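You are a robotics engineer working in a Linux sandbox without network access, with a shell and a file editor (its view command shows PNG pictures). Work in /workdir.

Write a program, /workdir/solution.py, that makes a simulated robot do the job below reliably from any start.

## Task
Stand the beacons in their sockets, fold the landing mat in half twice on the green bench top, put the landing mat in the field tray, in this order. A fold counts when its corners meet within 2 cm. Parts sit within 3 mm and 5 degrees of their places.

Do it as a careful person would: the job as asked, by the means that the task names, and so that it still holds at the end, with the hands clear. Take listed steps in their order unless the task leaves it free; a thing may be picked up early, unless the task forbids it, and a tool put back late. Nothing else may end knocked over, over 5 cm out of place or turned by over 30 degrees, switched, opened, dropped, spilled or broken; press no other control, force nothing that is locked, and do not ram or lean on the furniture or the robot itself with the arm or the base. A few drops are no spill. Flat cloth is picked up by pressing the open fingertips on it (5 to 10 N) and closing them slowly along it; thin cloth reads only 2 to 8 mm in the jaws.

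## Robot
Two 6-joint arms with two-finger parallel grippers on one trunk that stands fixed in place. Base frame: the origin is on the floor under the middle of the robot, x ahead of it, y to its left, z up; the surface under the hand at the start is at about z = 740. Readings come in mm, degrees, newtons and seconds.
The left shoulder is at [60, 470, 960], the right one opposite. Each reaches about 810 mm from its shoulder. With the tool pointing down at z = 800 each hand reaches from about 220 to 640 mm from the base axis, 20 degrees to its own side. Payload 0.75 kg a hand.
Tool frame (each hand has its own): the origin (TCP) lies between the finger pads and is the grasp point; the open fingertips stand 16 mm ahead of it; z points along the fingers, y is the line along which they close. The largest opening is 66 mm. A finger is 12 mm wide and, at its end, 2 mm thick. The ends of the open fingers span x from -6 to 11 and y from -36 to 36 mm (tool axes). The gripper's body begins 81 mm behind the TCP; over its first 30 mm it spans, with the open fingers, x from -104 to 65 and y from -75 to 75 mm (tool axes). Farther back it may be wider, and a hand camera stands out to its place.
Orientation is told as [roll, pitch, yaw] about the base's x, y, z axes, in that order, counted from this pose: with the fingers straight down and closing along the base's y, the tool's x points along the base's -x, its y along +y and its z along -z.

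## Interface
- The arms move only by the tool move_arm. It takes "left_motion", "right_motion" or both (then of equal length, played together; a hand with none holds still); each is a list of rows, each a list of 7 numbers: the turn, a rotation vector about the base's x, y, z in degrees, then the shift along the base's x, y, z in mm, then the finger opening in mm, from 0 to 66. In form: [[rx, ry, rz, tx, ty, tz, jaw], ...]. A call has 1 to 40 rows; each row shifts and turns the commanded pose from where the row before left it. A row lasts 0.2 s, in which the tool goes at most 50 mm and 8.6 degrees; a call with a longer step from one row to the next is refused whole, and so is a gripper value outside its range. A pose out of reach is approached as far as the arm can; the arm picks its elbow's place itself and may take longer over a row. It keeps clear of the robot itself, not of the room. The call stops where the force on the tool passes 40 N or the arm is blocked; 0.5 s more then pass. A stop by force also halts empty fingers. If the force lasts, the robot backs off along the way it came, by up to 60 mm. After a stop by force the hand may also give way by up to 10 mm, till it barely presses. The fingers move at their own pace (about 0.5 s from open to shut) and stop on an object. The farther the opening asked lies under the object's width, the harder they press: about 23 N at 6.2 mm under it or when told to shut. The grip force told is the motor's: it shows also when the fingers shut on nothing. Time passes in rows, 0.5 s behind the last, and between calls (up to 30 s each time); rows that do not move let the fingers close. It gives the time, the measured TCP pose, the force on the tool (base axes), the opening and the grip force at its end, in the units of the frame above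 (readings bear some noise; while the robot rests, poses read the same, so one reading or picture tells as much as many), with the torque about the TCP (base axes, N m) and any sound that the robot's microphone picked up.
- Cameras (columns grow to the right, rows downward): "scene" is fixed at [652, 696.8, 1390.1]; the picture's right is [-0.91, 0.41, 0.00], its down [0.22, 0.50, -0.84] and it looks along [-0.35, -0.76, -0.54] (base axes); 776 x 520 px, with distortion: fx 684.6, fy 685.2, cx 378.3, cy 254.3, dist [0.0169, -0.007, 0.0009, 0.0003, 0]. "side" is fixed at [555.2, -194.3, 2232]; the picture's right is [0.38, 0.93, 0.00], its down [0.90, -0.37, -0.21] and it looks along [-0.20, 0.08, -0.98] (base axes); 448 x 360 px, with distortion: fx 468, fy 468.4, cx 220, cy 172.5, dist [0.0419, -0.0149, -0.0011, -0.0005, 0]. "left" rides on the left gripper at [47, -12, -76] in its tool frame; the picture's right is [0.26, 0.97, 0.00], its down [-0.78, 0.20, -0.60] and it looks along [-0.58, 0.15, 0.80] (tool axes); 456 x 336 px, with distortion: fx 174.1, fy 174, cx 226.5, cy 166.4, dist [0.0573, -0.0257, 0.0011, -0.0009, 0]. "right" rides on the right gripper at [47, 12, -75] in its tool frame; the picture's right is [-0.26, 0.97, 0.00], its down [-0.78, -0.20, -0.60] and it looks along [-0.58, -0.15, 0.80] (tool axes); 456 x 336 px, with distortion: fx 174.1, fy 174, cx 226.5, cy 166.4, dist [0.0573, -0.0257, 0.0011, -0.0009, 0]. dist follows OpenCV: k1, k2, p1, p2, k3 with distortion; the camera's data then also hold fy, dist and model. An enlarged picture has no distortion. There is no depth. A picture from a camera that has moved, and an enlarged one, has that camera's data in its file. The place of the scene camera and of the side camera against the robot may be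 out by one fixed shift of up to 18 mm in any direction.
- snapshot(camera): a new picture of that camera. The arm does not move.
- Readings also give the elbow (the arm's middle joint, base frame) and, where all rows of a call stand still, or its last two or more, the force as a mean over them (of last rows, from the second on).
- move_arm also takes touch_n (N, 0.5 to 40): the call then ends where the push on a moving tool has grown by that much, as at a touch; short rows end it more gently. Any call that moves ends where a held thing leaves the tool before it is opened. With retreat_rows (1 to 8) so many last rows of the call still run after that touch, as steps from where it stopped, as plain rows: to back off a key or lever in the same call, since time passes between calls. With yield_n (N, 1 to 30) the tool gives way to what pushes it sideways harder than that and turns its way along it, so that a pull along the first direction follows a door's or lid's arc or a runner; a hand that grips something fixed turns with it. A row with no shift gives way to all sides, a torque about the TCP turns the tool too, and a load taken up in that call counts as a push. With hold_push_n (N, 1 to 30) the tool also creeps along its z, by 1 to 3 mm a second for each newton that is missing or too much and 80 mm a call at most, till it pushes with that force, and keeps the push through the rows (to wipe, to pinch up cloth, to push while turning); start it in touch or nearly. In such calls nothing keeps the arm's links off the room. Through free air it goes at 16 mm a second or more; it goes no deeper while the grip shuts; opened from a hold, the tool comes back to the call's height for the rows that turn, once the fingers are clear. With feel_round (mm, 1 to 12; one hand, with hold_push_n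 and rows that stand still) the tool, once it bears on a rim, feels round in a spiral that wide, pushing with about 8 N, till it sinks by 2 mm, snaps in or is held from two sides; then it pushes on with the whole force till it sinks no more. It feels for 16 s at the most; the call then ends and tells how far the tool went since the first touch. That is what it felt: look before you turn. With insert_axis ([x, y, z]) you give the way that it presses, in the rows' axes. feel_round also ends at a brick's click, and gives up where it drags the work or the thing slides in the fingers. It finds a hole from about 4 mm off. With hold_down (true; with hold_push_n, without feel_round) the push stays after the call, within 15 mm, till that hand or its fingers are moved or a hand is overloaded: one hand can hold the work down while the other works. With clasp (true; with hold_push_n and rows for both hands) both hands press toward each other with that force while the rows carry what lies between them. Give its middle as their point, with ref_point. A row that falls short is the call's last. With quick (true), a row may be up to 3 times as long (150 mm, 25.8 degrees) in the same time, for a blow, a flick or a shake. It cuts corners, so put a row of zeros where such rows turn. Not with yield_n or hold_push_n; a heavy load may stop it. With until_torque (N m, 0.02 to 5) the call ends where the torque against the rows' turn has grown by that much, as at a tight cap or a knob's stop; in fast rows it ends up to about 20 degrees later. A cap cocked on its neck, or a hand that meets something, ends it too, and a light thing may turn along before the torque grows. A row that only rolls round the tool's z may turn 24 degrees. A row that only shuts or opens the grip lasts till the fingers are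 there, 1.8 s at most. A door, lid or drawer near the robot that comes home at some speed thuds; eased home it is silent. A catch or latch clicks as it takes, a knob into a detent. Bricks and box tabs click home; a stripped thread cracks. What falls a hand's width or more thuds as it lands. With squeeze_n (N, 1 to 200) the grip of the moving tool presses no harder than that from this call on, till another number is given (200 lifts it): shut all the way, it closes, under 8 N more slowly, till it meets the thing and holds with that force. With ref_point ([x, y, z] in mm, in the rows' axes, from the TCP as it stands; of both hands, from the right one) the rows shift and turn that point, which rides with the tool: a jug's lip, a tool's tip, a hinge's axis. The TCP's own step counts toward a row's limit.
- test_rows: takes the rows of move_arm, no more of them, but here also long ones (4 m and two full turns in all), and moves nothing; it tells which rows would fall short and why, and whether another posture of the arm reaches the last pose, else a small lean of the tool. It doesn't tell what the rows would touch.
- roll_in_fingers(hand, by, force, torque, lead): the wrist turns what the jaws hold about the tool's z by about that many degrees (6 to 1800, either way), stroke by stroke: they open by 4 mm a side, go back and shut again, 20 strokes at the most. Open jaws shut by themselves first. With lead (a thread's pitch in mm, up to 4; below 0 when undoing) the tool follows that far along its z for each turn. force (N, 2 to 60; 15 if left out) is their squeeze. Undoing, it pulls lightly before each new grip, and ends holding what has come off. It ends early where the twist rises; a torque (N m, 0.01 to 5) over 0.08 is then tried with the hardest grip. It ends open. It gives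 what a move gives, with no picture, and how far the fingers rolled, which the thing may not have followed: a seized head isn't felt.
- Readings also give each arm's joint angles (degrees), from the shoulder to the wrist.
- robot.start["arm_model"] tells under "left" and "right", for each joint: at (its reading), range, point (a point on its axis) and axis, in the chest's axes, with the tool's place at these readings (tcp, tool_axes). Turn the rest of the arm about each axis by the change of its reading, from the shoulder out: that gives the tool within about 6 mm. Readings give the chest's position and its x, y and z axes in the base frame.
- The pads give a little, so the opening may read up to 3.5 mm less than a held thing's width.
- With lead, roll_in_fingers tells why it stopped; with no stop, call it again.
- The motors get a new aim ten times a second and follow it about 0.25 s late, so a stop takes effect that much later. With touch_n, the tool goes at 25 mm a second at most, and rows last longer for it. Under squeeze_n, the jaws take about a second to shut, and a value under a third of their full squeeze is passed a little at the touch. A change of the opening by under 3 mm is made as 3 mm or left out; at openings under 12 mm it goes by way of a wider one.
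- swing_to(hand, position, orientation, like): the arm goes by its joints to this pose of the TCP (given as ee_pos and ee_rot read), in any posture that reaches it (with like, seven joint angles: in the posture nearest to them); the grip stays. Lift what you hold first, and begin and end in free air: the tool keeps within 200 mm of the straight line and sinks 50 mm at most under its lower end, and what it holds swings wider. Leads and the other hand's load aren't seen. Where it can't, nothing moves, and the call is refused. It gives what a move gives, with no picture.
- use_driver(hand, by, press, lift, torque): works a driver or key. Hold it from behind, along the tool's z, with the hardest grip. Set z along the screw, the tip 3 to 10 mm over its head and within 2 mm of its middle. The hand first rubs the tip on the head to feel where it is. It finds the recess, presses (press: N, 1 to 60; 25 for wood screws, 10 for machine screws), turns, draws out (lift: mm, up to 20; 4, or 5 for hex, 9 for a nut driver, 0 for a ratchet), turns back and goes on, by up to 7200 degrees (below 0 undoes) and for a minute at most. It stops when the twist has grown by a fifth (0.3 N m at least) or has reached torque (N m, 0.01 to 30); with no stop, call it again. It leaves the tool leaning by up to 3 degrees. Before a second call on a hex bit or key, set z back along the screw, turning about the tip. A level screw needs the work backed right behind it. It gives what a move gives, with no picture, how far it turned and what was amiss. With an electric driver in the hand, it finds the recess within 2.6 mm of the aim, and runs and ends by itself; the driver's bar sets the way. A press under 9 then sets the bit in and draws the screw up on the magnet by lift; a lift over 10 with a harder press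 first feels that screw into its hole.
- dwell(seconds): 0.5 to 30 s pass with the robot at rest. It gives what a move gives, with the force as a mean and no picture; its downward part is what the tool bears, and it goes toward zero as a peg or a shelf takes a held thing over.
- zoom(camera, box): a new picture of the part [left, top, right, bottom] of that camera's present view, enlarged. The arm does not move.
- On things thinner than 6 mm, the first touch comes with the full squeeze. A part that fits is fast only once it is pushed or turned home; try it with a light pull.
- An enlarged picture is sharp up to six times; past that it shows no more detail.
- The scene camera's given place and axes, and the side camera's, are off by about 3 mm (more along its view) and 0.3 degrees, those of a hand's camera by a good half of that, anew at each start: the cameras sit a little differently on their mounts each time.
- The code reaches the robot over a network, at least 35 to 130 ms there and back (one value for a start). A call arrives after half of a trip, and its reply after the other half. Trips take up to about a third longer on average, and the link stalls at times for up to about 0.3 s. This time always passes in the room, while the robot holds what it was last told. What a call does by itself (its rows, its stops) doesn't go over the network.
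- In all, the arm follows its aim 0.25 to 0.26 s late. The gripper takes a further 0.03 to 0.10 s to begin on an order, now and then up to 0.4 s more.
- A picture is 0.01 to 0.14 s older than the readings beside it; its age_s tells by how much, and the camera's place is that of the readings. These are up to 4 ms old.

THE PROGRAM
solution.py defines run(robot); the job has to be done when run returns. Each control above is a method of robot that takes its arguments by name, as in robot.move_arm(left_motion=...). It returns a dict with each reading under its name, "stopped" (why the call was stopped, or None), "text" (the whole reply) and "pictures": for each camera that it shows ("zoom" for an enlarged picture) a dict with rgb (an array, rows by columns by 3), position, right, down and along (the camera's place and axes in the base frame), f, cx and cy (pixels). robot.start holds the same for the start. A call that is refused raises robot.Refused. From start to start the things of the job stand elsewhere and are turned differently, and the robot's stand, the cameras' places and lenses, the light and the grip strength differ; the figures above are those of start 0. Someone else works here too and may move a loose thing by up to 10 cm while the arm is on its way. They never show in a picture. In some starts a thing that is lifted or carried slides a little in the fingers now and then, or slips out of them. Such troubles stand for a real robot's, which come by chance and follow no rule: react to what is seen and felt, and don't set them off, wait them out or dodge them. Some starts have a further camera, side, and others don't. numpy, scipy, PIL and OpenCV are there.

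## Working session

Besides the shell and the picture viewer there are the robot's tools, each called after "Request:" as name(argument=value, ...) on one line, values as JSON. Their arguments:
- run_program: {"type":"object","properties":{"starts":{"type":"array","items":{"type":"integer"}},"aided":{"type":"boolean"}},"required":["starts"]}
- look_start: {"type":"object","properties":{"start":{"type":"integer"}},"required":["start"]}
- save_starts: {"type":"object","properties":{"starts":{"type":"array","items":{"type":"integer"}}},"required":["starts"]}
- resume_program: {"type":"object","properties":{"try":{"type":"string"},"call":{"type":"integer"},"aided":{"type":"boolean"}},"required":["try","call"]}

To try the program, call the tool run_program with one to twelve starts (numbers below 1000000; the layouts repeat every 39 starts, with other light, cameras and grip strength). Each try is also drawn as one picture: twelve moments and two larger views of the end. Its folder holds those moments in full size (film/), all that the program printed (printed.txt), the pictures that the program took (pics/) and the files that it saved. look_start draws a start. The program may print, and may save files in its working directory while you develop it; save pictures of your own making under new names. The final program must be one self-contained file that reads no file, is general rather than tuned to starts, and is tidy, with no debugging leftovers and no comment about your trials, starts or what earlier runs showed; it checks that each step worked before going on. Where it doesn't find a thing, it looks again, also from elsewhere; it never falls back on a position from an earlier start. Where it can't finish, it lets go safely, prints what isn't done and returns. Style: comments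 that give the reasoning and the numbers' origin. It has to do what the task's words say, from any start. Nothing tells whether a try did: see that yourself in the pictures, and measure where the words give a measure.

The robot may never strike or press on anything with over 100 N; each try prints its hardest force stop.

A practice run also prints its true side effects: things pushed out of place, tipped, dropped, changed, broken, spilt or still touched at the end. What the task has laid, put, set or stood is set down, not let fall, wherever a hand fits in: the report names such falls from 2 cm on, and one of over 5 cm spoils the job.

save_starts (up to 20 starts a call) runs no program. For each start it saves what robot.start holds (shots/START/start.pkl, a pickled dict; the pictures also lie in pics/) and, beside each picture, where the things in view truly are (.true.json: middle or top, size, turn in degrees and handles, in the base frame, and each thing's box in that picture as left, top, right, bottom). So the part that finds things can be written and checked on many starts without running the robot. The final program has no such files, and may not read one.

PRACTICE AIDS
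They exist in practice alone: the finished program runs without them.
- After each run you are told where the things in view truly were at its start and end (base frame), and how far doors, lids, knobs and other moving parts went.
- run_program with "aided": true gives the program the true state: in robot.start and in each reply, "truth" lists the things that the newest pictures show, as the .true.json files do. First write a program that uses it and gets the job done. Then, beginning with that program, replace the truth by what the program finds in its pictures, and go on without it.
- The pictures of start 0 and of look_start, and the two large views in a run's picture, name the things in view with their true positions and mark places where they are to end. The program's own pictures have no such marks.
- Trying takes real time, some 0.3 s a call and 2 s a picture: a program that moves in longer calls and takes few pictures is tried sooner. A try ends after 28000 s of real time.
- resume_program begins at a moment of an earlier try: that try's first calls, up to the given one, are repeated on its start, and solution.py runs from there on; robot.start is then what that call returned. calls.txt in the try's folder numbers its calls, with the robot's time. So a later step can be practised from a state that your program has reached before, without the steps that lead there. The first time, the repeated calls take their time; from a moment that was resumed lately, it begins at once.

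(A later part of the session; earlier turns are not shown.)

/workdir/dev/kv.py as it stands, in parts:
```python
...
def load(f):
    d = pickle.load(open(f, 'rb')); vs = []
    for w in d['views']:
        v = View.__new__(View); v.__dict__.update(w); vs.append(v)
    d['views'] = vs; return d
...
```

```bash
cd /workdir && cat > dev/dec.py <<'EOF'
import sys, glob, re, ast, pickle, numpy as np
rows=[]
for run in sys.argv[1:]:
    for d in sorted(glob.glob('runs/%s_start*'%run)):
        b=glob.glob(d+'/k*_BEFORE.pkl'); f=glob.glob(d+'/k*_F1.pkl')
        if not b or not f: continue
        B=pickle.load(open(b[0],'rb')); F=pickle.load(open(f[0],'rb'))
        L=open(d+'/log.txt').read(); var=re.search(r'VAR (.*)',L).group(1)
        aim=ast.literal_eval(re.search(r'  aim (\[\[.*?\]\])',L).group(1))
        for k,(s,top,low) in enumerate((('left',0,3),('right',1,2))):
            tip=B['tips'][s]-[0,0,740]
            r=dict(run=d[5:],s=s,var=var,inj=B['own'][top]-tip,flop=F['own'][top]-B['own'][top],move=F['own'][low]-B['own'][low],aim=np.r_[aim[k],0]-B['own'][low],tipaim=tip-np.r_[aim[k],0],e=F['own'][top]-F['own'][low])
            rows.append(r)
for s in ('left','right'):
    for r in rows:
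        if r['s']==s: print(r['run'].ljust(12),s[0],('fore' if 'fore' in r['var'] else 'back'),*['%s %s'%(k,str(np.round(r[k]).astype(int).tolist()).replace(' ','').ljust(13)) for k in ('inj','flop','move','aim','tipaim','e')])
EOF
python3 dev/dec.py 027 028 029
```

```text
027_start1   l back inj [4,6,9]       flop [-17,8,-16]   move [-30,-2,0]    aim [-3,2,0]      tipaim [-3,-14,9]    e [11,4,2]     
027_start11  l back inj [0,6,9]       flop [-26,15,-15]  move [-29,10,-1]   aim [3,2,-1]      tipaim [-3,-15,10]   e [3,-2,4]     
027_start14  l back inj [-1,10,6]     flop [-16,6,-2]    move [-26,0,0]     aim [-3,1,0]      tipaim [-3,-15,9]    e [2,2,13]     
027_start16  l back inj [-1,10,8]     flop [-34,7,-15]   move [-33,0,-2]    aim [-2,-3,-2]    tipaim [-2,-17,8]    e [-7,-3,1]    
027_start17  l back inj [2,11,7]      flop [-22,8,-8]    move [-23,4,0]     aim [0,2,0]       tipaim [-4,-16,9]    e [-1,2,8]     
027_start19  l back inj [0,13,5]      flop [-34,8,-3]    move [-31,2,0]     aim [4,2,0]       tipaim [-3,-20,9]    e [-2,0,11]    
027_start20  l back inj [1,9,5]       flop [-28,5,-6]    move [-21,1,0]     aim [3,-1,0]      tipaim [-3,-19,8]    e [-6,-7,7]    
027_start24  l back inj [2,8,4]       flop [-15,11,-11]  move [-24,5,0]     aim [-1,5,0]      tipaim [-5,-13,7]    e [5,6,0]      
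027_start3   l back inj [2,7,11]      flop [-2,6,-15]    move [-16,2,0]     aim [4,0,0]       tipaim [-4,-15,7]    e [16,-4,3]    
027_start33  l back inj [-1,8,10]     flop [-24,12,-3]   move [-25,2,0]     aim [9,-2,0]      tipaim [-3,-18,10]   e [7,-2,17]    
027_start6   l back inj [1,7,5]       flop [-21,13,2]    move [-23,1,-8]    aim [-3,1,-9]     tipaim [-2,-15,9]    e [-2,5,15]    
027_start7   l back inj [1,12,-1]     flop [-33,10,-5]   move [-23,2,-3]    aim [0,-9,-6]     tipaim [-3,-14,10]   e [-12,-3,1]   
028_start1   l back inj [4,6,15]      flop [-22,8,-11]   move [-21,1,0]     aim [-2,-2,0]     tipaim [-4,-15,8]    e [-3,-4,12]   
028_start11  l back inj [1,7,8]       flop [-16,11,-19]  move [-28,4,-1]    aim [4,5,-1]      tipaim [-3,-18,11]   e [14,1,0]     
028_start14  l back inj [1,9,2]       flop [-22,17,3]    move [-22,9,0]     aim [-1,0,0]      tipaim [-6,-15,9]    e [-6,2,14]    
028_start16  l back inj [1,13,2]      flop [-15,7,2]     move [-25,4,-2]    aim [-1,-1,-2]    tipaim [-4,-20,8]    e [5,-4,12]    
028_start17  l back inj [1,8,6]       flop [-22,1,-4]    move [-20,2,0]     aim [-1,2,0]      tipaim [-5,-15,9]    e [-7,-5,11]   
028_start19  l back inj [2,10,6]      flop [-3,-1,-8]    move [-21,1,0]     aim [0,7,0]       tipaim [-4,-15,9]    e [16,-1,7]    
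028_start20  l back inj [2,8,1]       flop [-16,11,-3]   move [-19,5,0]     aim [2,-3,0]      tipaim [-6,-13,7]    e [1,-2,5]     
028_start24  l back inj [1,5,17]      flop [-5,12,-22]   move [-22,5,0]     aim [1,1,0]       tipaim [-5,-15,10]   e [14,-2,5]    
028_start3   l back inj [3,11,0]      flop [-21,8,4]     move [-29,3,-3]    aim [3,-7,-3]     tipaim [-7,-17,6]    e [7,-8,10]    
028_start33  l back inj [-1,6,6]      flop [-14,11,-6]   move [-23,6,-7]    aim [6,0,-7]      tipaim [-6,-14,9]    e [9,-4,9]     
028_start6   l back inj [3,12,6]      flop [-32,7,-5]    move [-26,3,-4]    aim [-3,-3,-7]    tipaim [-7,-18,9]    e [-13,-6,7]   
028_start7   l back inj [2,7,10]      flop [-18,12,-12]  move [-22,-8,0]    aim [-8,-4,0]     tipaim [-4,-14,8]    e [-6,10,6]    
029_start1   l back inj [4,8,11]      flop [-15,15,-6]   move [-21,2,0]     aim [-5,-1,0]     tipaim [2,-21,9]     e [7,0,14]     
029_start11  l fore inj [1,8,3]       flop [11,3,-10]    move [-1,1,0]      aim [0,3,0]       tipaim [-12,-14,9]   e [1,-2,2]     
029_start14  l fore inj [-1,7,4]      flop [13,5,-13]    move [-1,0,0]      aim [6,-5,0]      tipaim [-12,-16,9]   e [7,-9,0]     
029_start16  l back inj [-1,8,9]      flop [-2,1,-16]    move [-28,-1,0]    aim [-4,2,0]      tipaim [2,-15,9]     e [22,-3,2]    
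029_start17  l back inj [2,10,8]      flop [-12,5,-10]   move [-18,3,0]     aim [-2,5,0]      tipaim [-1,-16,8]    e [5,1,6]      
029_start19  l back inj [1,7,3]       flop [-13,-1,0]    move [-17,1,0]     aim [0,6,0]       tipaim [-2,-12,6]    e [3,-2,9]     
029_start20  l back inj [2,9,3]       flop [-19,4,-9]    move [-27,4,0]     aim [1,5,0]       tipaim [0,-15,8]     e [11,-1,2]    
029_start24  l fore inj [1,9,9]       flop [7,8,-17]     move [-1,2,0]      aim [0,4,0]       tipaim [-12,-16,10]  e [-3,3,2]     
029_start3   l fore inj [3,9,3]       flop [4,2,-7]      move [0,1,0]       aim [2,1,0]       tipaim [-12,-12,8]   e [-3,-1,4]    
029_start33  l fore inj [0,9,6]       flop [12,9,-14]    move [-1,2,0]      aim [7,0,0]       tipaim [-11,-16,8]   e [9,0,0]      
029_start6   l fore inj [1,8,5]       flop [9,5,-12]     move [-2,2,0]      aim [-4,-2,0]     tipaim [-12,-14,8]   e [-4,-5,1]    
029_start7   l back inj [0,8,11]      flop [-19,12,-11]  move [-24,2,0]     aim [-7,-6,0]     tipaim [0,-14,8]     e [-1,-2,8]    
027_start1   r back inj [0,-9,-2]     flop [-17,0,3]     move [-21,0,0]     aim [-16,-1,0]    tipaim [11,15,9]     e [-2,5,10]    
027_start11  r back inj [-2,-11,12]   flop [-22,-2,-17]  move [-20,4,0]     aim [-9,3,0]      tipaim [14,18,10]    e [1,5,5]      
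027_start14  r back inj [1,-17,3]     flop [-25,3,-3]    move [-21,1,0]     aim [-5,7,0]      tipaim [11,13,9]     e [3,5,9]      
027_start16  r back inj [2,-15,2]     flop [-23,3,-4]    move [-21,2,0]     aim [-7,5,0]      tipaim [11,18,8]     e [5,9,6]      
027_start17  r back inj [4,-15,-1]    flop [-18,3,2]     move [-16,3,0]     aim [-17,4,0]     tipaim [13,12,9]     e [-3,1,10]    
027_start19  r back inj [2,-19,0]     flop [-21,2,1]     move [-18,2,0]     aim [-9,0,0]      tipaim [14,18,9]     e [4,-1,10]    
027_start20  r back inj [-4,-11,3]    flop [-19,1,-9]    move [-18,0,-3]    aim [-4,1,-3]     tipaim [12,16,10]    e [4,7,4]      
027_start24  r back inj [3,-17,1]     flop [-15,-1,-1]   move [-23,1,0]     aim [-19,2,0]     tipaim [15,14,10]    e [7,-3,10]    
027_start3   r back inj [-1,-12,1]    flop [-35,4,-3]    move [-27,2,0]     aim [-16,-2,0]    tipaim [14,13,9]     e [-12,0,7]    
027_start33  r back inj [2,-17,0]     flop [-19,-1,1]    move [-16,0,0]     aim [-6,1,0]      tipaim [12,18,10]    e [5,1,11]     
027_start6   r back inj [3,-20,0]     flop [-24,-3,-3]   move [-16,1,0]     aim [-11,3,0]     tipaim [10,16,8]     e [-6,-5,5]    
027_start7   r back inj [1,-18,3]     flop [-20,1,0]     move [-12,4,3]     aim [-8,5,0]      tipaim [12,17,9]     e [-3,1,9]     
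028_start1   r back inj [-1,-18,-1]   flop [-17,2,2]     move [-14,4,0]     aim [-11,0,0]     tipaim [11,17,9]     e [-4,-3,10]   
028_start11  r back inj [-2,-14,-2]   flop [-20,4,2]     move [-19,2,0]     aim [-17,0,0]     tipaim [12,18,10]    e [-8,7,10]    
028_start14  r back inj [-2,-16,2]    flop [-20,4,-6]    move [-6,6,0]      aim [-17,6,0]     tipaim [12,16,9]     e [-20,4,5]    
028_start16  r back inj [2,-6,22]     flop [-12,1,-5]    move [-6,6,0]      aim [-17,7,0]     tipaim [13,18,10]    e [-8,14,27]   
028_start17  r back inj [3,-18,-2]    flop [-22,5,-7]    move [-12,3,0]     aim [-7,3,0]      tipaim [13,13,10]    e [-1,0,1]     
028_start19  r back inj [0,-17,0]     flop [-24,9,-8]    move [-17,3,0]     aim [-8,0,0]      tipaim [13,18,10]    e [-2,7,2]     
028_start20  r back inj [-5,-15,1]    flop [-32,7,3]     move [-14,3,0]     aim [0,2,0]       tipaim [14,18,10]    e [-9,9,14]    
028_start24  r back inj [1,-15,0]     flop [-8,2,1]      move [-7,3,0]      aim [-10,4,0]     tipaim [13,14,9]     e [3,2,10]     
028_start3   r back inj [-1,-11,1]    flop [-20,3,0]     move [-25,4,0]     aim [-9,-3,0]     tipaim [12,15,8]     e [6,0,9]      
028_start33  r back inj [0,-20,1]     flop [-17,4,2]     move [-12,3,0]     aim [-7,3,0]      tipaim [12,17,9]     e [0,2,12]     
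028_start6   r back inj [0,-18,6]     flop [-21,1,-10]   move [-11,4,0]     aim [-9,2,0]      tipaim [13,14,9]     e [-6,-5,5]    
028_start7   r back inj [-1,-20,3]    flop [-21,2,-5]    move [-22,5,0]     aim [-14,9,0]     tipaim [13,17,9]     e [-1,3,7]     
029_start1   r back inj [-1,-9,2]     flop [-21,-1,-3]   move [-13,1,0]     aim [-2,-1,0]     tipaim [13,17,10]    e [2,5,9]      
029_start11  r fore inj [-3,-4,13]    flop [10,-4,-12]   move [-1,0,0]      aim [-3,3,0]      tipaim [-3,18,9]     e [3,14,10]    
029_start14  r fore inj [0,-17,1]     flop [17,0,0]      move [4,0,0]       aim [-15,2,0]     tipaim [-2,16,10]    e [-4,2,11]    
029_start16  r back inj [2,-15,14]    flop [-12,7,-3]    move [-17,4,0]     aim [-11,7,0]     tipaim [11,13,9]     e [7,8,20]     
029_start17  r back inj [4,-18,-1]    flop [-17,4,2]     move [-15,3,0]     aim [-14,6,0]     tipaim [12,14,8]     e [-1,3,9]     
029_start19  r back inj [2,-13,0]     flop [-18,3,2]     move [-14,2,0]     aim [-12,2,0]     tipaim [11,14,9]     e [-3,4,11]    
029_start20  r back inj [-5,-12,14]   flop [-5,-1,-18]   move [-8,4,0]      aim [-2,2,0]      tipaim [13,17,8]     e [9,2,4]      
029_start24  r fore inj [3,-14,0]     flop [30,3,1]      move [9,-1,0]      aim [-9,4,0]      tipaim [-4,14,9]     e [11,8,10]    
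029_start3   r fore inj [-2,-10,1]    flop [1,1,-3]      move [0,0,0]       aim [-19,-4,0]    tipaim [-3,18,9]     e [-23,5,7]    
029_start33  r fore inj [-5,-17,-1]   flop [-1,2,0]      move [0,0,0]       aim [-9,-1,0]     tipaim [-2,20,9]     e [-18,5,8]    
029_start6   r fore inj [2,-10,21]    flop [18,-6,-27]   move [0,0,0]       aim [-16,2,0]     tipaim [-4,18,9]     e [0,4,3]      
029_start7   r back inj [-1,-1,22]    flop [1,-3,-28]    move [-16,5,0]     aim [-11,7,0]     tipaim [12,18,10]    e [17,16,4]    
```

View /workdir/view/a.png

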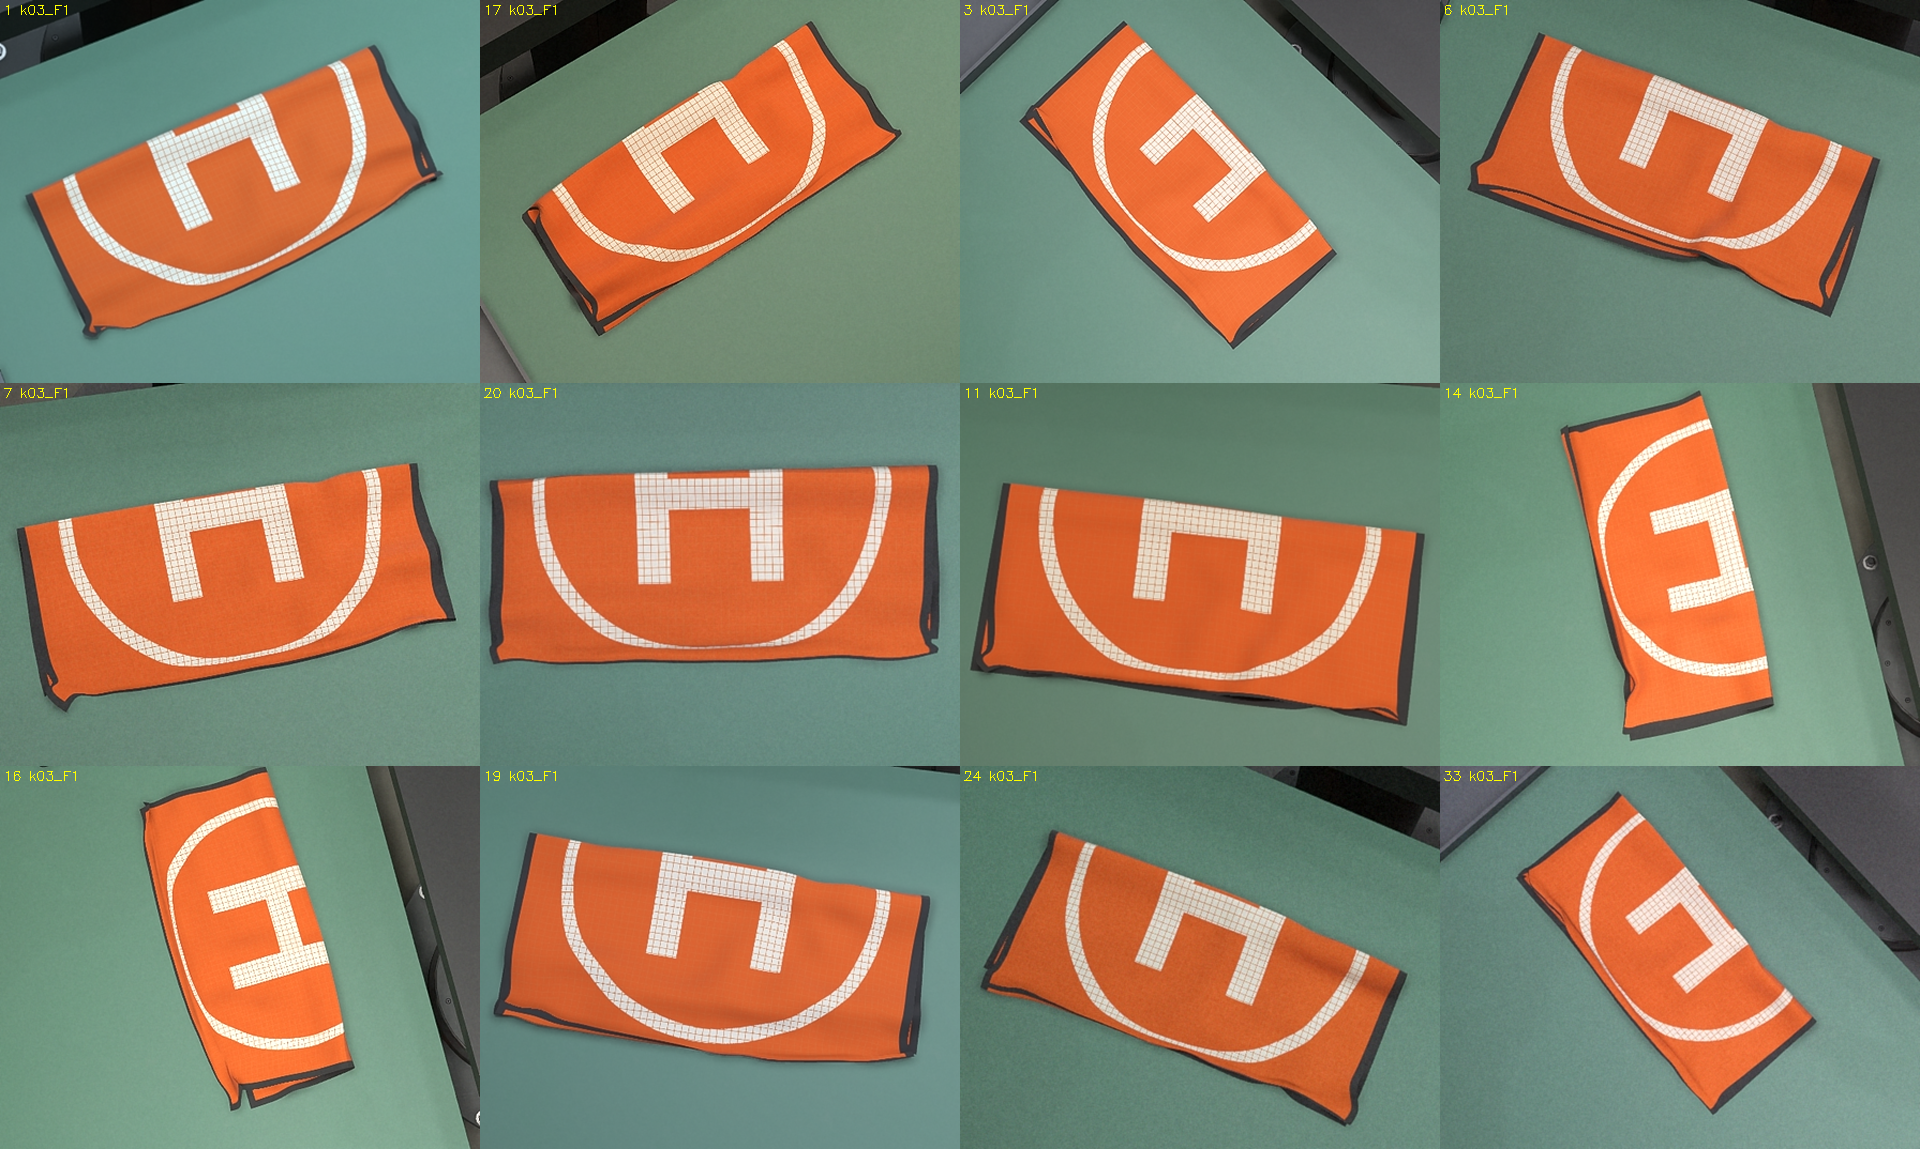

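```bash
cd /workdir && grep -n "DEV\[" dev/e20.py | head; for s in 1 17 3 6 7 20 11 14 16 19 24 33; do echo "== $s $(grep -E '^VAR' runs/028_start$s/log.txt)"; awk '/^FOLD1/{p=1} /^HELD2/{p=0} p' runs/028_start$s/log.txt | grep -E "^(FOLD1|  DOWN|  SHUT|  EASED|  LEVEL right)" | sed 's/, /,/g' | cut -c1-110; done
```

```text
6:    n = STARTS.index(which(robot)); DEV['quiet'] = True
7:    DEV['beyond'] = dict(left=-5, right=9); DEV['sjaws'] = 36.0
8:    DEV['jaws2'], DEV['outside2'] = ((54.0, -8.0), (66.0, -8.0), (66.0, 3.0))[n % 3]; DEV['back2'] = n // 3 % 2 == 0
9:    DEV['flop2'] = 0; DEV['jig'] = (50, 65)[n // 6]
10:    say('VAR', DEV['jaws2'], DEV['outside2'], 'back' if DEV['back2'] else 'plain', DEV['jig'])
20:    packet = look('F2'); say('F2 rel tips', rnd(own() - [*DEV['tips']['right'][:2], 0]))
== 1 VAR 54.0 -8.0 back 50
FOLD1 err [-3,-4,12] [-4,-3,10] open 0.44
  LEVEL right z -1.5 off 1.4 [(3.0,28),(2.4,13),(1.8,13),(1.1,10),(0.6,6),(-0.0,-30)]
  DOWN [[1,316,10],[3,-33,0],[9,-30,0],[4,319,0]] tips [417,-221,0] spread 352
  SHUT 1.8 [[16,287,11],[-1,-5,0],[6,-4,0],[14,294,0]] tips [417,-220,0] spread 299
  EASED [[22,286,11],[-1,-8,13],[5,-15,0],[20,293,1]] tips [415,-222,16] spread 308
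== 17 VAR 66.0 -8.0 back 50
FOLD1 err [-7,-5,11] [-1,0,1] open 0.42
  LEVEL right z 3.9 off 0.9 [(3.0,27),(2.2,21),(1.5,16),(0.9,22),(0.4,7),(-0.3,-45)]
  DOWN [[6,308,7],[13,-43,1],[13,-43,0],[15,313,0]] tips [402,-199,0] spread 356
  SHUT 3.3 [[19,278,11],[10,-35,5],[10,-17,0],[25,281,0]] tips [403,-196,0] spread 316
  EASED [[28,275,12],[12,-34,16],[12,-26,0],[32,278,0]] tips [400,-199,16] spread 312
== 3 VAR 66.0 3.0 back 50
FOLD1 err [7,-8,10] [6,0,9] open 0.47
  LEVEL right z 3.1 off 0.8 [(2.9,21),(2.0,14),(1.3,21),(1.0,-36)]
  DOWN [[18,316,10],[0,-26,8],[-5,-26,0],[11,325,1]] tips [432,-223,0] spread 351
  SHUT 1.8 [[28,282,9],[-4,3,7],[-8,3,2],[21,285,0]] tips [434,-216,0] spread 284
  EASED [[33,278,8],[-4,3,23],[-8,2,18],[26,282,0]] tips [432,-219,16] spread 282
== 6 VAR 54.0 -8.0 plain 50
FOLD1 err [-13,-6,7] [-6,-5,5] open 0.39
  LEVEL right z 2.9 off 0.6 [(2.9,27),(2.3,19),(1.6,9),(0.9,21),(0.5,19),(-0.3,-14),(-0.9,-44)]
  DOWN [[7,313,10],[5,-33,1],[11,-28,0],[20,318,2]] tips [362,-222,0] spread 352
  SHUT 2.2 [[16,285,11],[4,-5,1],[9,-3,0],[27,288,1]] tips [363,-220,0] spread 294
  EASED [[21,284,10],[4,-5,17],[9,-10,0],[33,288,0]] tips [361,-223,18] spread 299
== 7 VAR 66.0 -8.0 plain 50
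FOLD1 err [-6,10,6] [-1,3,7] open 0.41
  LEVEL right z 2.4 off 1.6 [(3.3,23),(2.6,15),(2.1,27),(1.4,17),(0.7,23),(-0.4,16),(-0.7,-23)]
  DOWN [[16,312,6],[9,-39,4],[9,-42,0],[23,302,0]] tips [396,-210,0] spread 354
  SHUT 1.9 [[31,279,6],[8,-16,1],[5,-6,0],[35,268,0]] tips [397,-207,0] spread 296
  EASED [[37,278,6],[9,-16,15],[5,-15,0],[40,269,0]] tips [395,-211,17] spread 295
== 20 VAR 66.0 3.0 plain 50
FOLD1 err [1,-2,5] [-9,9,14] open 0.43
  LEVEL right z 2.4 off 0.3 [(2.6,40),(2.2,15),(1.5,27),(0.7,-13),(0.2,-38)]
  DOWN [[17,316,5],[-4,-20,13],[6,-29,0],[17,317,0]] tips [397,-213,0] spread 346
  SHUT 1.9 [[34,277,4],[-3,-3,22],[5,-2,2],[31,278,0]] tips [398,-209,0] spread 283
  EASED [[38,273,4],[-3,-2,41],[5,-2,20],[37,272,0]] tips [398,-211,19] spread 281
== 11 VAR 54.0 -8.0 back 65
FOLD1 err [14,1,0] [-8,7,10] open 0.45
  LEVEL right z 2.4 off 2.2 [(3.3,18),(2.7,17),(2.3,13),(1.3,19),(0.9,14),(0.4,17),(-0.6,-18)]
  DOWN [[14,314,0],[8,-29,2],[13,-35,0],[-1,311,0]] tips [429,-204,0] spread 349
  SHUT 1.9 [[24,285,1],[1,-10,7],[8,-2,0],[6,283,0]] tips [431,-203,0] spread 296
  EASED [[26,281,0],[3,-10,18],[8,-4,16],[11,278,0]] tips [430,-203,19] spread 293
== 14 VAR 66.0 -8.0 back 65
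FOLD1 err [-6,2,14] [-20,4,5] open 0.44
  LEVEL right z 3.8 off 0.7 [(3.2,20),(2.7,27),(1.9,19),(1.5,27),(0.6,17),(-0.1,12),(-0.6,-40)]
  DOWN [[20,308,14],[-4,-35,1],[17,-40,0],[27,307,0]] tips [385,-220,0] spread 348
  SHUT 2.2 [[34,276,14],[-6,-2,0],[16,1,0],[38,273,0]] tips [386,-216,0] spread 282
  EASED [[39,271,14],[-7,-4,15],[16,-2,13],[43,268,0]] tips [386,-219,17] spread 279
== 16 VAR 66.0 3.0 back 65
FOLD1 err [5,-4,12] [-8,14,27] open 0.41
  LEVEL right z 1.8 off 0.5 [(2.9,37),(2.1,25),(1.4,30),(0.8,-20)]
  DOWN [[-3,320,13],[10,-14,27],[20,-28,0],[-8,324,0]] tips [410,-221,0] spread 353
  SHUT 2.1 [[18,284,11],[9,-3,28],[13,0,0],[9,288,0]] tips [411,-215,1] spread 292
  EASED [[25,280,11],[10,-4,42],[13,0,14],[16,284,0]] tips [409,-219,15] spread 291
== 19 VAR 54.0 -8.0 plain 65
FOLD1 err [16,-1,7] [-2,7,2] open 0.46
  LEVEL right z 4.2 off 1.5 [(2.9,16),(2.5,15),(1.5,11),(0.6,10),(0.3,-28)]
  DOWN [[37,321,7],[10,-25,2],[11,-31,0],[23,320,0]] tips [406,-220,0] spread 353
  SHUT 1.8 [[43,290,7],[1,-7,6],[9,-7,0],[28,290,0]] tips [407,-218,0] spread 301
  EASED [[50,287,7],[0,-6,20],[6,-13,0],[34,287,0]] tips [404,-221,15] spread 303
== 24 VAR 66.0 -8.0 plain 65
FOLD1 err [14,-2,5] [3,2,10] open 0.42
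  LEVEL right z 2.1 off 0.9 [(3.3,45),(2.7,16),(1.8,19),(1.3,20),(0.4,24),(-0.1,11),(-0.7,-32)]
  DOWN [[31,313,5],[7,-41,8],[3,-41,0],[18,315,0]] tips [397,-208,0] spread 356
  SHUT 2.1 [[39,280,4],[4,-16,1],[0,-6,0],[25,281,0]] tips [399,-204,0] spread 298
  EASED [[46,275,5],[6,-15,10],[0,-5,10],[32,275,0]] tips [397,-207,16] spread 293
== 33 VAR 66.0 3.0 plain 65
FOLD1 err [9,-4,9] [0,2,12] open 0.44
  LEVEL right z 1.9 off 0.4 [(2.8,22),(1.9,29),(1.6,27),(0.8,-21)]
  DOWN [[18,320,9],[3,-26,12],[5,-28,0],[9,324,0]] tips [414,-226,0] spread 352
  SHUT 1.9 [[30,281,9],[-4,-2,16],[0,-1,1],[21,283,0]] tips [416,-220,1] spread 287
  EASED [[38,275,9],[-3,-2,33],[1,-1,18],[29,278,0]] tips [415,-223,17] spread 284
```

```bash
cd /workdir && cat src/30_rig.py && cat src/10_geometry.py | sed -n 1,160p
```

```text
# ---------------------------------------------------------------- the robot

SIDES = ("left", "right")
LOST = "the held thing left the tool"      # two reasons for which the robot ends a call
SHORT = "out of reach"


class Trouble(Exception):
    """A step did not work; the text says which."""


class Rig:
    """The arms and cameras. Poses given to it and taken from it are true poses in the frame of
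    the main fixed camera; it keeps, for each hand, how far the readings lie from those."""

    def __init__(self, robot):
        self.robot = robot
        self.readings = robot.start
        pictures = robot.start["pictures"]
        if "scene" not in pictures: pictures = {n: robot.snapshot(camera=n)["pictures"][n] for n in ("side", "scene")}  #DEV
        if "clock" not in robot.start: self.readings = robot.dwell(seconds=0.5)  #DEV
        self.fixed = {name: View(pictures[name]) for name in ("side", "scene") if name in pictures}
        self.fixed_fits = {}
        self.jaw = dict.fromkeys(SIDES, WIDE)
        self.error = {side: Pose(np.zeros(3), np.eye(3)) for side in SIDES}
        self.located = dict.fromkeys(SIDES, False)

    def read_pose(self, side):
        R = Rotation.from_euler("xyz", self.readings[side + "_ee_rot"], degrees=True).as_matrix() @ FINGERS_DOWN
        return Pose(np.array(self.readings[side + "_ee_pos"], float), R)

    def pose(self, side):
        read, error = self.read_pose(side), self.error[side]
        return Pose(read.p + error.p, error.R @ read.R)

    def tips(self, side):
        pose = self.pose(side)
        return pose.p + TIP * pose.R[:, 2]

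    def opening(self, side):
        return self.readings[side + "_opening"]

    def play(self, rows, **options):
        """One call of move_arm with rows of (turn, shift, jaw) for each hand; returns why it ended early."""
        motions = {side + "_motion": [[*map(float, w), *map(float, d), float(jaw)] for w, d, jaw in some]
                   for side, some in rows.items()}
        self.readings = self.robot.move_arm(**motions, **options)
        for side, some in rows.items():
            self.jaw[side] = some[-1][2]
        log_move(self, rows, options)  #DEV
        return self.readings["stopped"] or next((why for why in (LOST, SHORT) if why in self.readings["text"]), None)

    def follow(self, paths, step=40.0, jaws=None, **options):
        """Move the hands together through lists of poses, `step` mm a row at the most. Rows are
        reckoned from the measured pose, so the joints' lag does not pile up. A pose out of reach
        ends the robot's call; the path then goes on with the next one."""
        last = {side: self.pose(side) for side in paths}
        rows, legs_done = {side: [] for side in paths}, []
        jaws = {**self.jaw, **(jaws or {})}
        for number, goals in enumerate(zip(*paths.values()), 1):
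            legs = {side: (turn_vector(goal.R @ last[side].R.T), goal.p - last[side].p)
                    for side, goal in zip(paths, goals)}
            count = int(max(max(norm(w) / 8.0, norm(d) / step) for w, d in legs.values())) + 1
            for side, (w, d) in legs.items():
                rows[side] += [(w / count, d / count, jaws[side])] * count
            legs_done += [number] * count
            last = dict(zip(paths, goals))
        for first in range(0, len(legs_done), 40):
            why = self.play({side: some[first:first + 40] for side, some in rows.items()}, **options)
            if why == SHORT:
                row = re.search(r"row (\d+)", self.readings["text"])
                done = legs_done[min(first + (int(row.group(1)) if row else 40), len(legs_done)) - 1]
                return self.follow({side: path[done:] for side, path in paths.items()}, step, jaws, **options)
            if why:
                return why
        return None

    def go(self, goals, **options):
        return self.follow({side: [goal] for side, goal in goals.items()}, **options)

    def settle(self, goals, within=1.5, degrees=0.5, tries=3):
        """Joint friction leaves the tool short of its aim; repeating the rest closes in on it."""
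        for _ in range(tries):
            off = {side: goal for side, goal in goals.items()
                   if norm(goal.p - self.pose(side).p) > within
                   or norm(turn_vector(goal.R @ self.pose(side).R.T)) > degrees}
            if not off or self.go(off):
                break

    def set_jaws(self, jaws, **options):
        return self.play({side: [(np.zeros(3), np.zeros(3), jaw)] for side, jaw in jaws.items()}, **options)

    def hold_still(self, sides, rows, **options):
        return self.play({side: [(np.zeros(3), np.zeros(3), self.jaw[side])] * rows for side in sides}, **options)

    def rise(self, sides, height, step=25.0):
        """Straight up until the fingertips are that high over the bench. After a press the command
        lies up to 30 mm under the tool, and a call ends when something comes off the fingers, so
        one move may not get there."""
        goals = {side: self.pose(side).shifted((BENCH + height - self.tips(side)[2]) * UP) for side in sides}
        for _ in range(4):
            low = {side: goal for side, goal in goals.items() if self.pose(side).p[2] < goal.p[2] - 3 - height / 8}
            if not low:
                break
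            self.go(low, step=step)

    def lift(self, sides, by, step=25.0):
        self.rise(sides, min(self.tips(side)[2] for side in sides) - BENCH + by, step)

    def park(self, sides=SIDES):
        """Straight up, then out beside the shoulders, where the arms hide nothing on the bench."""
        for _ in range(3):
            paths = {}
            for side in sides:
                now, out = self.pose(side), np.sign(SHOULDER[side][1])
                goal = Pose(np.array([235.0, 625.0 * out, 1050.0]), tool_axes(0))
                if norm(goal.p - now.p) > 40:
                    up = now.shifted(UP * max(0.0, 900.0 - now.p[2]))
                    via = Pose(np.array([340.0, 420.0 * out, 1030.0]), goal.R) if now.p[1] * out < 420 else goal
                    paths[side] = [up, via, goal]
            if paths:
                self.follow(paths, step=48.0)

    def balls(self, sides=SIDES):
        return np.vstack([arm_balls(side, self.pose(side)) for side in sides])

    def fixed_view(self, name, around=None):
        """A new picture from a fixed camera, enlarged on the points `around` if given."""
        if around is None:
            reply = self.robot.snapshot(camera=name)
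            view = View(reply["pictures"][name], name)
        else:
            whole = self.fixed[name]
            uv = np.clip(whole.project(around), 0, whole.size)
            half = np.clip((np.ptp(uv, axis=0) / whole.size).max(), 1 / 6, 1) * whole.size / 2
            middle = np.clip((uv.min(0) + uv.max(0)) / 2, half, whole.size - half)
            reply = self.robot.zoom(camera=name, box=[int(x) for x in (*(middle - half), *(middle + half))])
            view = View(reply["pictures"]["zoom"], name)
        log_truth(reply)  #DEV
        if name in self.fixed_fits:
            fit = self.fixed_fits[name]
            view.correct(turn(fit.turn), fit.shift, view.eye)
        view.blind = arm_shadow(view, self.balls())
        return view

    def hand_view(self, side, marks=None, load=None):
        """A new picture from a hand's camera, and the fit that places it among the marks. A good
        fit renews the hand's error: readings are off by up to 6 degrees and, with the fixed
        camera's own shift, 20 mm; from pose to pose that changes by about 1.5 degrees and 4 mm."""
        reply = self.robot.snapshot(camera=side)
        view = View(reply["pictures"][side], side)
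        log_truth(reply)  #DEV
        read, error = self.read_pose(side), self.error[side]
        shadow = finger_shadow(view, read, self.opening(side))
        view.correct(error.R, error.p, read.p)
        view.blind = shadow | arm_shadow(view, self.balls([s for s in SIDES if s != side]))
        if marks is None:
            return view, None
        if load is not None:
            view.blind |= shadow_of(view, load)
        pivot, doubt = read.p + error.p, (1.5, 4.0) if self.located[side] else (4.0, 10.0)
        fit = locate(view, marks, pivot, doubt)
        if fit.met.sum() < 0.6 * fit.in_sight.sum():     # perhaps caught on the wrong edges
            others = [locate(view, marks, pivot, doubt, first=first) for first in doubt[0] * np.r_[np.eye(3), -np.eye(3)]]
            fit = max([fit] + others, key=lambda f: f.met.sum())
        good = fit.met.sum() >= max(20, 0.3 * fit.in_sight.sum())
        if good:
            view.correct(turn(fit.turn), fit.shift, pivot)
            self.error[side] = Pose(error.p + fit.shift, turn(fit.turn) @ error.R)
            self.located[side] = True
        log_fit(self, side + ('' if good else '_BAD'), view, marks, fit)  #DEV
        return view, fit if good else None
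import copy
import itertools
import re
from functools import cached_property
from typing import NamedTuple

import cv2
import numpy as np
from scipy.spatial.transform import Rotation

# Lengths are in mm, angles in degrees, forces in N; places are in the base frame.
BENCH = 740.0            # height of the bench top, from the task
TIP = 16.0               # the fingertips stand this far ahead of the TCP
WIDE = 66.0              # largest opening
UPPER_ARM, FOREARM, WRIST = 305.8, 300.0, 199.7   # link lengths, from the arm model
SHOULDER = {"left": np.array([60.0, 470.0, 960.0]), "right": np.array([60.0, -470.0, 960.0])}
STAND_FRONT, STAND_TOP = 173.0, 846.0             # the robot's own stand, triangulated in pictures
FINGERS_DOWN = np.diag([-1.0, 1.0, -1.0])         # tool axes at roll = pitch = yaw = 0
UP = np.array([0.0, 0.0, 1.0])


class Pose(NamedTuple):
    """Place of a TCP and the tool's axes (as columns)."""
    p: np.ndarray
    R: np.ndarray

    def shifted(self, by):
        return Pose(self.p + by, self.R)


def unit(v):
    v = np.asarray(v, float)
    return v / max(np.linalg.norm(v), 1e-9)


def norm(v):
    return np.linalg.norm(v, axis=-1)


def at_height(xy, z):
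    return np.array([xy[0], xy[1], z], float)


def way(angle):
    """Level unit vector (x, y) of a heading."""
    return np.array([np.cos(np.radians(angle)), np.sin(np.radians(angle))])


def heading_of(v):
    return float(np.degrees(np.arctan2(v[1], v[0])))


def wrap(angle):
    return (angle + 180.0) % 360.0 - 180.0


def left_of(v):
    """The (x, y) vector or vectors turned a quarter turn to the left."""
    return np.stack([-v[..., 1], v[..., 0]], -1)


def turn(vector):
    return Rotation.from_rotvec(vector, degrees=True).as_matrix()


def turn_vector(R):
    return Rotation.from_matrix(R).as_rotvec(degrees=True)


def tool_axes(heading, lean=0.0):
    """Fingers down, the hand camera looking toward `heading`, the fingertips leaning that way by
    `lean`. The lean is about the closing line, so both fingertips stay at one height."""
    return Rotation.from_euler("yz", [-lean, heading], degrees=True).as_matrix() @ FINGERS_DOWN


def tips_at(point, R):
    """The pose that has the middle between the fingertips at `point`."""
    return Pose(np.asarray(point, float) - TIP * R[:, 2], R)


def reach_to_spare(side, pose):
    """How much farther out the wrist could go. Joint 2 ends with the upper arm 9 degrees above
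    level, which shortens the reach for wrists below that line."""
    d = pose.p - WRIST * pose.R[:, 2] - SHOULDER[side]
    out = np.hypot(d[0], d[1])
    if d[2] > out * np.tan(np.radians(9.0)):
        return UPPER_ARM + FOREARM - np.hypot(out, d[2])
    elbow = UPPER_ARM * way(9.0)
    if out < elbow[0]:
        return FOREARM
    return FOREARM - np.hypot(out - elbow[0], d[2] - elbow[1])


def reaching(side, point, R, sideways=False):
    """The pose with the fingertips at `point` and the axes R, tipped away from the shoulder (or
    only along y) by as little as brings it well within reach."""
    axis = at_height(-left_of(unit((point - SHOULDER[side])[:2] * [not sideways, 1])), 0)
    poses = [tips_at(point, turn(tilt * axis) @ R) for tilt in range(0, 57, 4)]
    return next((pose for pose in poses if reach_to_spare(side, pose) > 20), poses[-1])


# The hand's bulk as boxes in tool axes: finger rail, hand camera, the housing opposite it, wrist.
HAND_BOXES = np.array([[(-35, -76, -125), (30, 76, -81)], [(30, -32, -100), (66, 32, -60)],
                       [(-104, -28, -150), (-35, 28, -81)], [(-40, -45, -230), (40, 45, -125)]], float)
HAND = np.array([corner for low, high in HAND_BOXES for corner in itertools.product(*zip(low, high))])


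def stand_clearance(pose):
    corners = pose.p + HAND @ pose.R.T
    return np.maximum(corners[:, 0] - STAND_FRONT, corners[:, 2] - STAND_TOP).min()


def gap_between(a, b):
    """The gap between two hands, from a grid of points in each to the boxes of the other."""
    grid = np.array(list(itertools.product(np.linspace(0, 1, 6), repeat=3)))
    body = np.vstack([low + (high - low) * grid for low, high in HAND_BOXES])

    def one_way(a, b):
        points = ((a.p + body @ a.R.T - b.p) @ b.R)[:, None]
        return norm(points - np.clip(points, HAND_BOXES[:, 0], HAND_BOXES[:, 1])).min()
    return min(one_way(a, b), one_way(b, a))


def elbow_of(side, pose):
    """The elbow's place (elbow up) for a pose."""
    d = pose.p - WRIST * pose.R[:, 2] - SHOULDER[side]
    out, far = np.hypot(d[0], d[1]), min(norm(d), UPPER_ARM + FOREARM - 1)
    rise = np.arctan2(d[2], out) + np.arccos((UPPER_ARM**2 + far**2 - FOREARM**2) / (2 * UPPER_ARM * far))
    return SHOULDER[side] + UPPER_ARM * at_height(np.cos(rise) * d[:2] / out, np.sin(rise))


def arm_balls(side, pose):
    """Balls (x, y, z, radius) that cover an arm, to tell what it hides from a camera."""
    wrist, elbow = pose.p - WRIST * pose.R[:, 2], elbow_of(side, pose)
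    balls = [(*(a + (b - a) * t), 55.0)
             for a, b in ((SHOULDER[side] - 110 * UP, SHOULDER[side]), (SHOULDER[side], elbow), (elbow, wrist))
             for t in np.linspace(0, 1, 8)]
    hand = [(0, 0, -170, 55), (0, 0, -120, 55), (0, 50, -100, 50), (0, -50, -100, 50), (-75, 0, -120, 55),
            (45, 0, -85, 32), (0, 35, -50, 42), (0, -35, -50, 42), (0, 25, -5, 30), (0, -25, -5, 30)]
    return np.array(balls + [(*(pose.p + pose.R @ ball[:3]), ball[3]) for ball in hand])


def hidden(eye, points, balls):
    """Which points an eye cannot see for the balls or for the robot's stand."""
    d = points - eye
    far = norm(d)
    d = d / far[:, None]
    out = np.zeros(len(points), bool)
    for *middle, radius in balls:
        to = np.array(middle) - eye
        along = d @ to
        out |= (along > 0) & (along < far + radius) & (to @ to - along**2 < radius**2)
    if eye[2] > STAND_TOP:
        crossing = eye[0] + d[:, 0] * (STAND_TOP - eye[2]) / np.minimum(d[:, 2], -1e-6)
        out |= crossing < STAND_FRONT + 4
    return out
```

```bash
cd /workdir
python3 dev/kv.py 4 440 0 $(for s in 3 11 16 7; do ls runs/029_start$s/k*_F2.pkl runs/029_start$s/k*_SPINE.pkl runs/029_start$s/k*_IN.pkl; ls runs/029_start$s/k*_BEFORE.pkl; done)
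```

```text
(no output)
```

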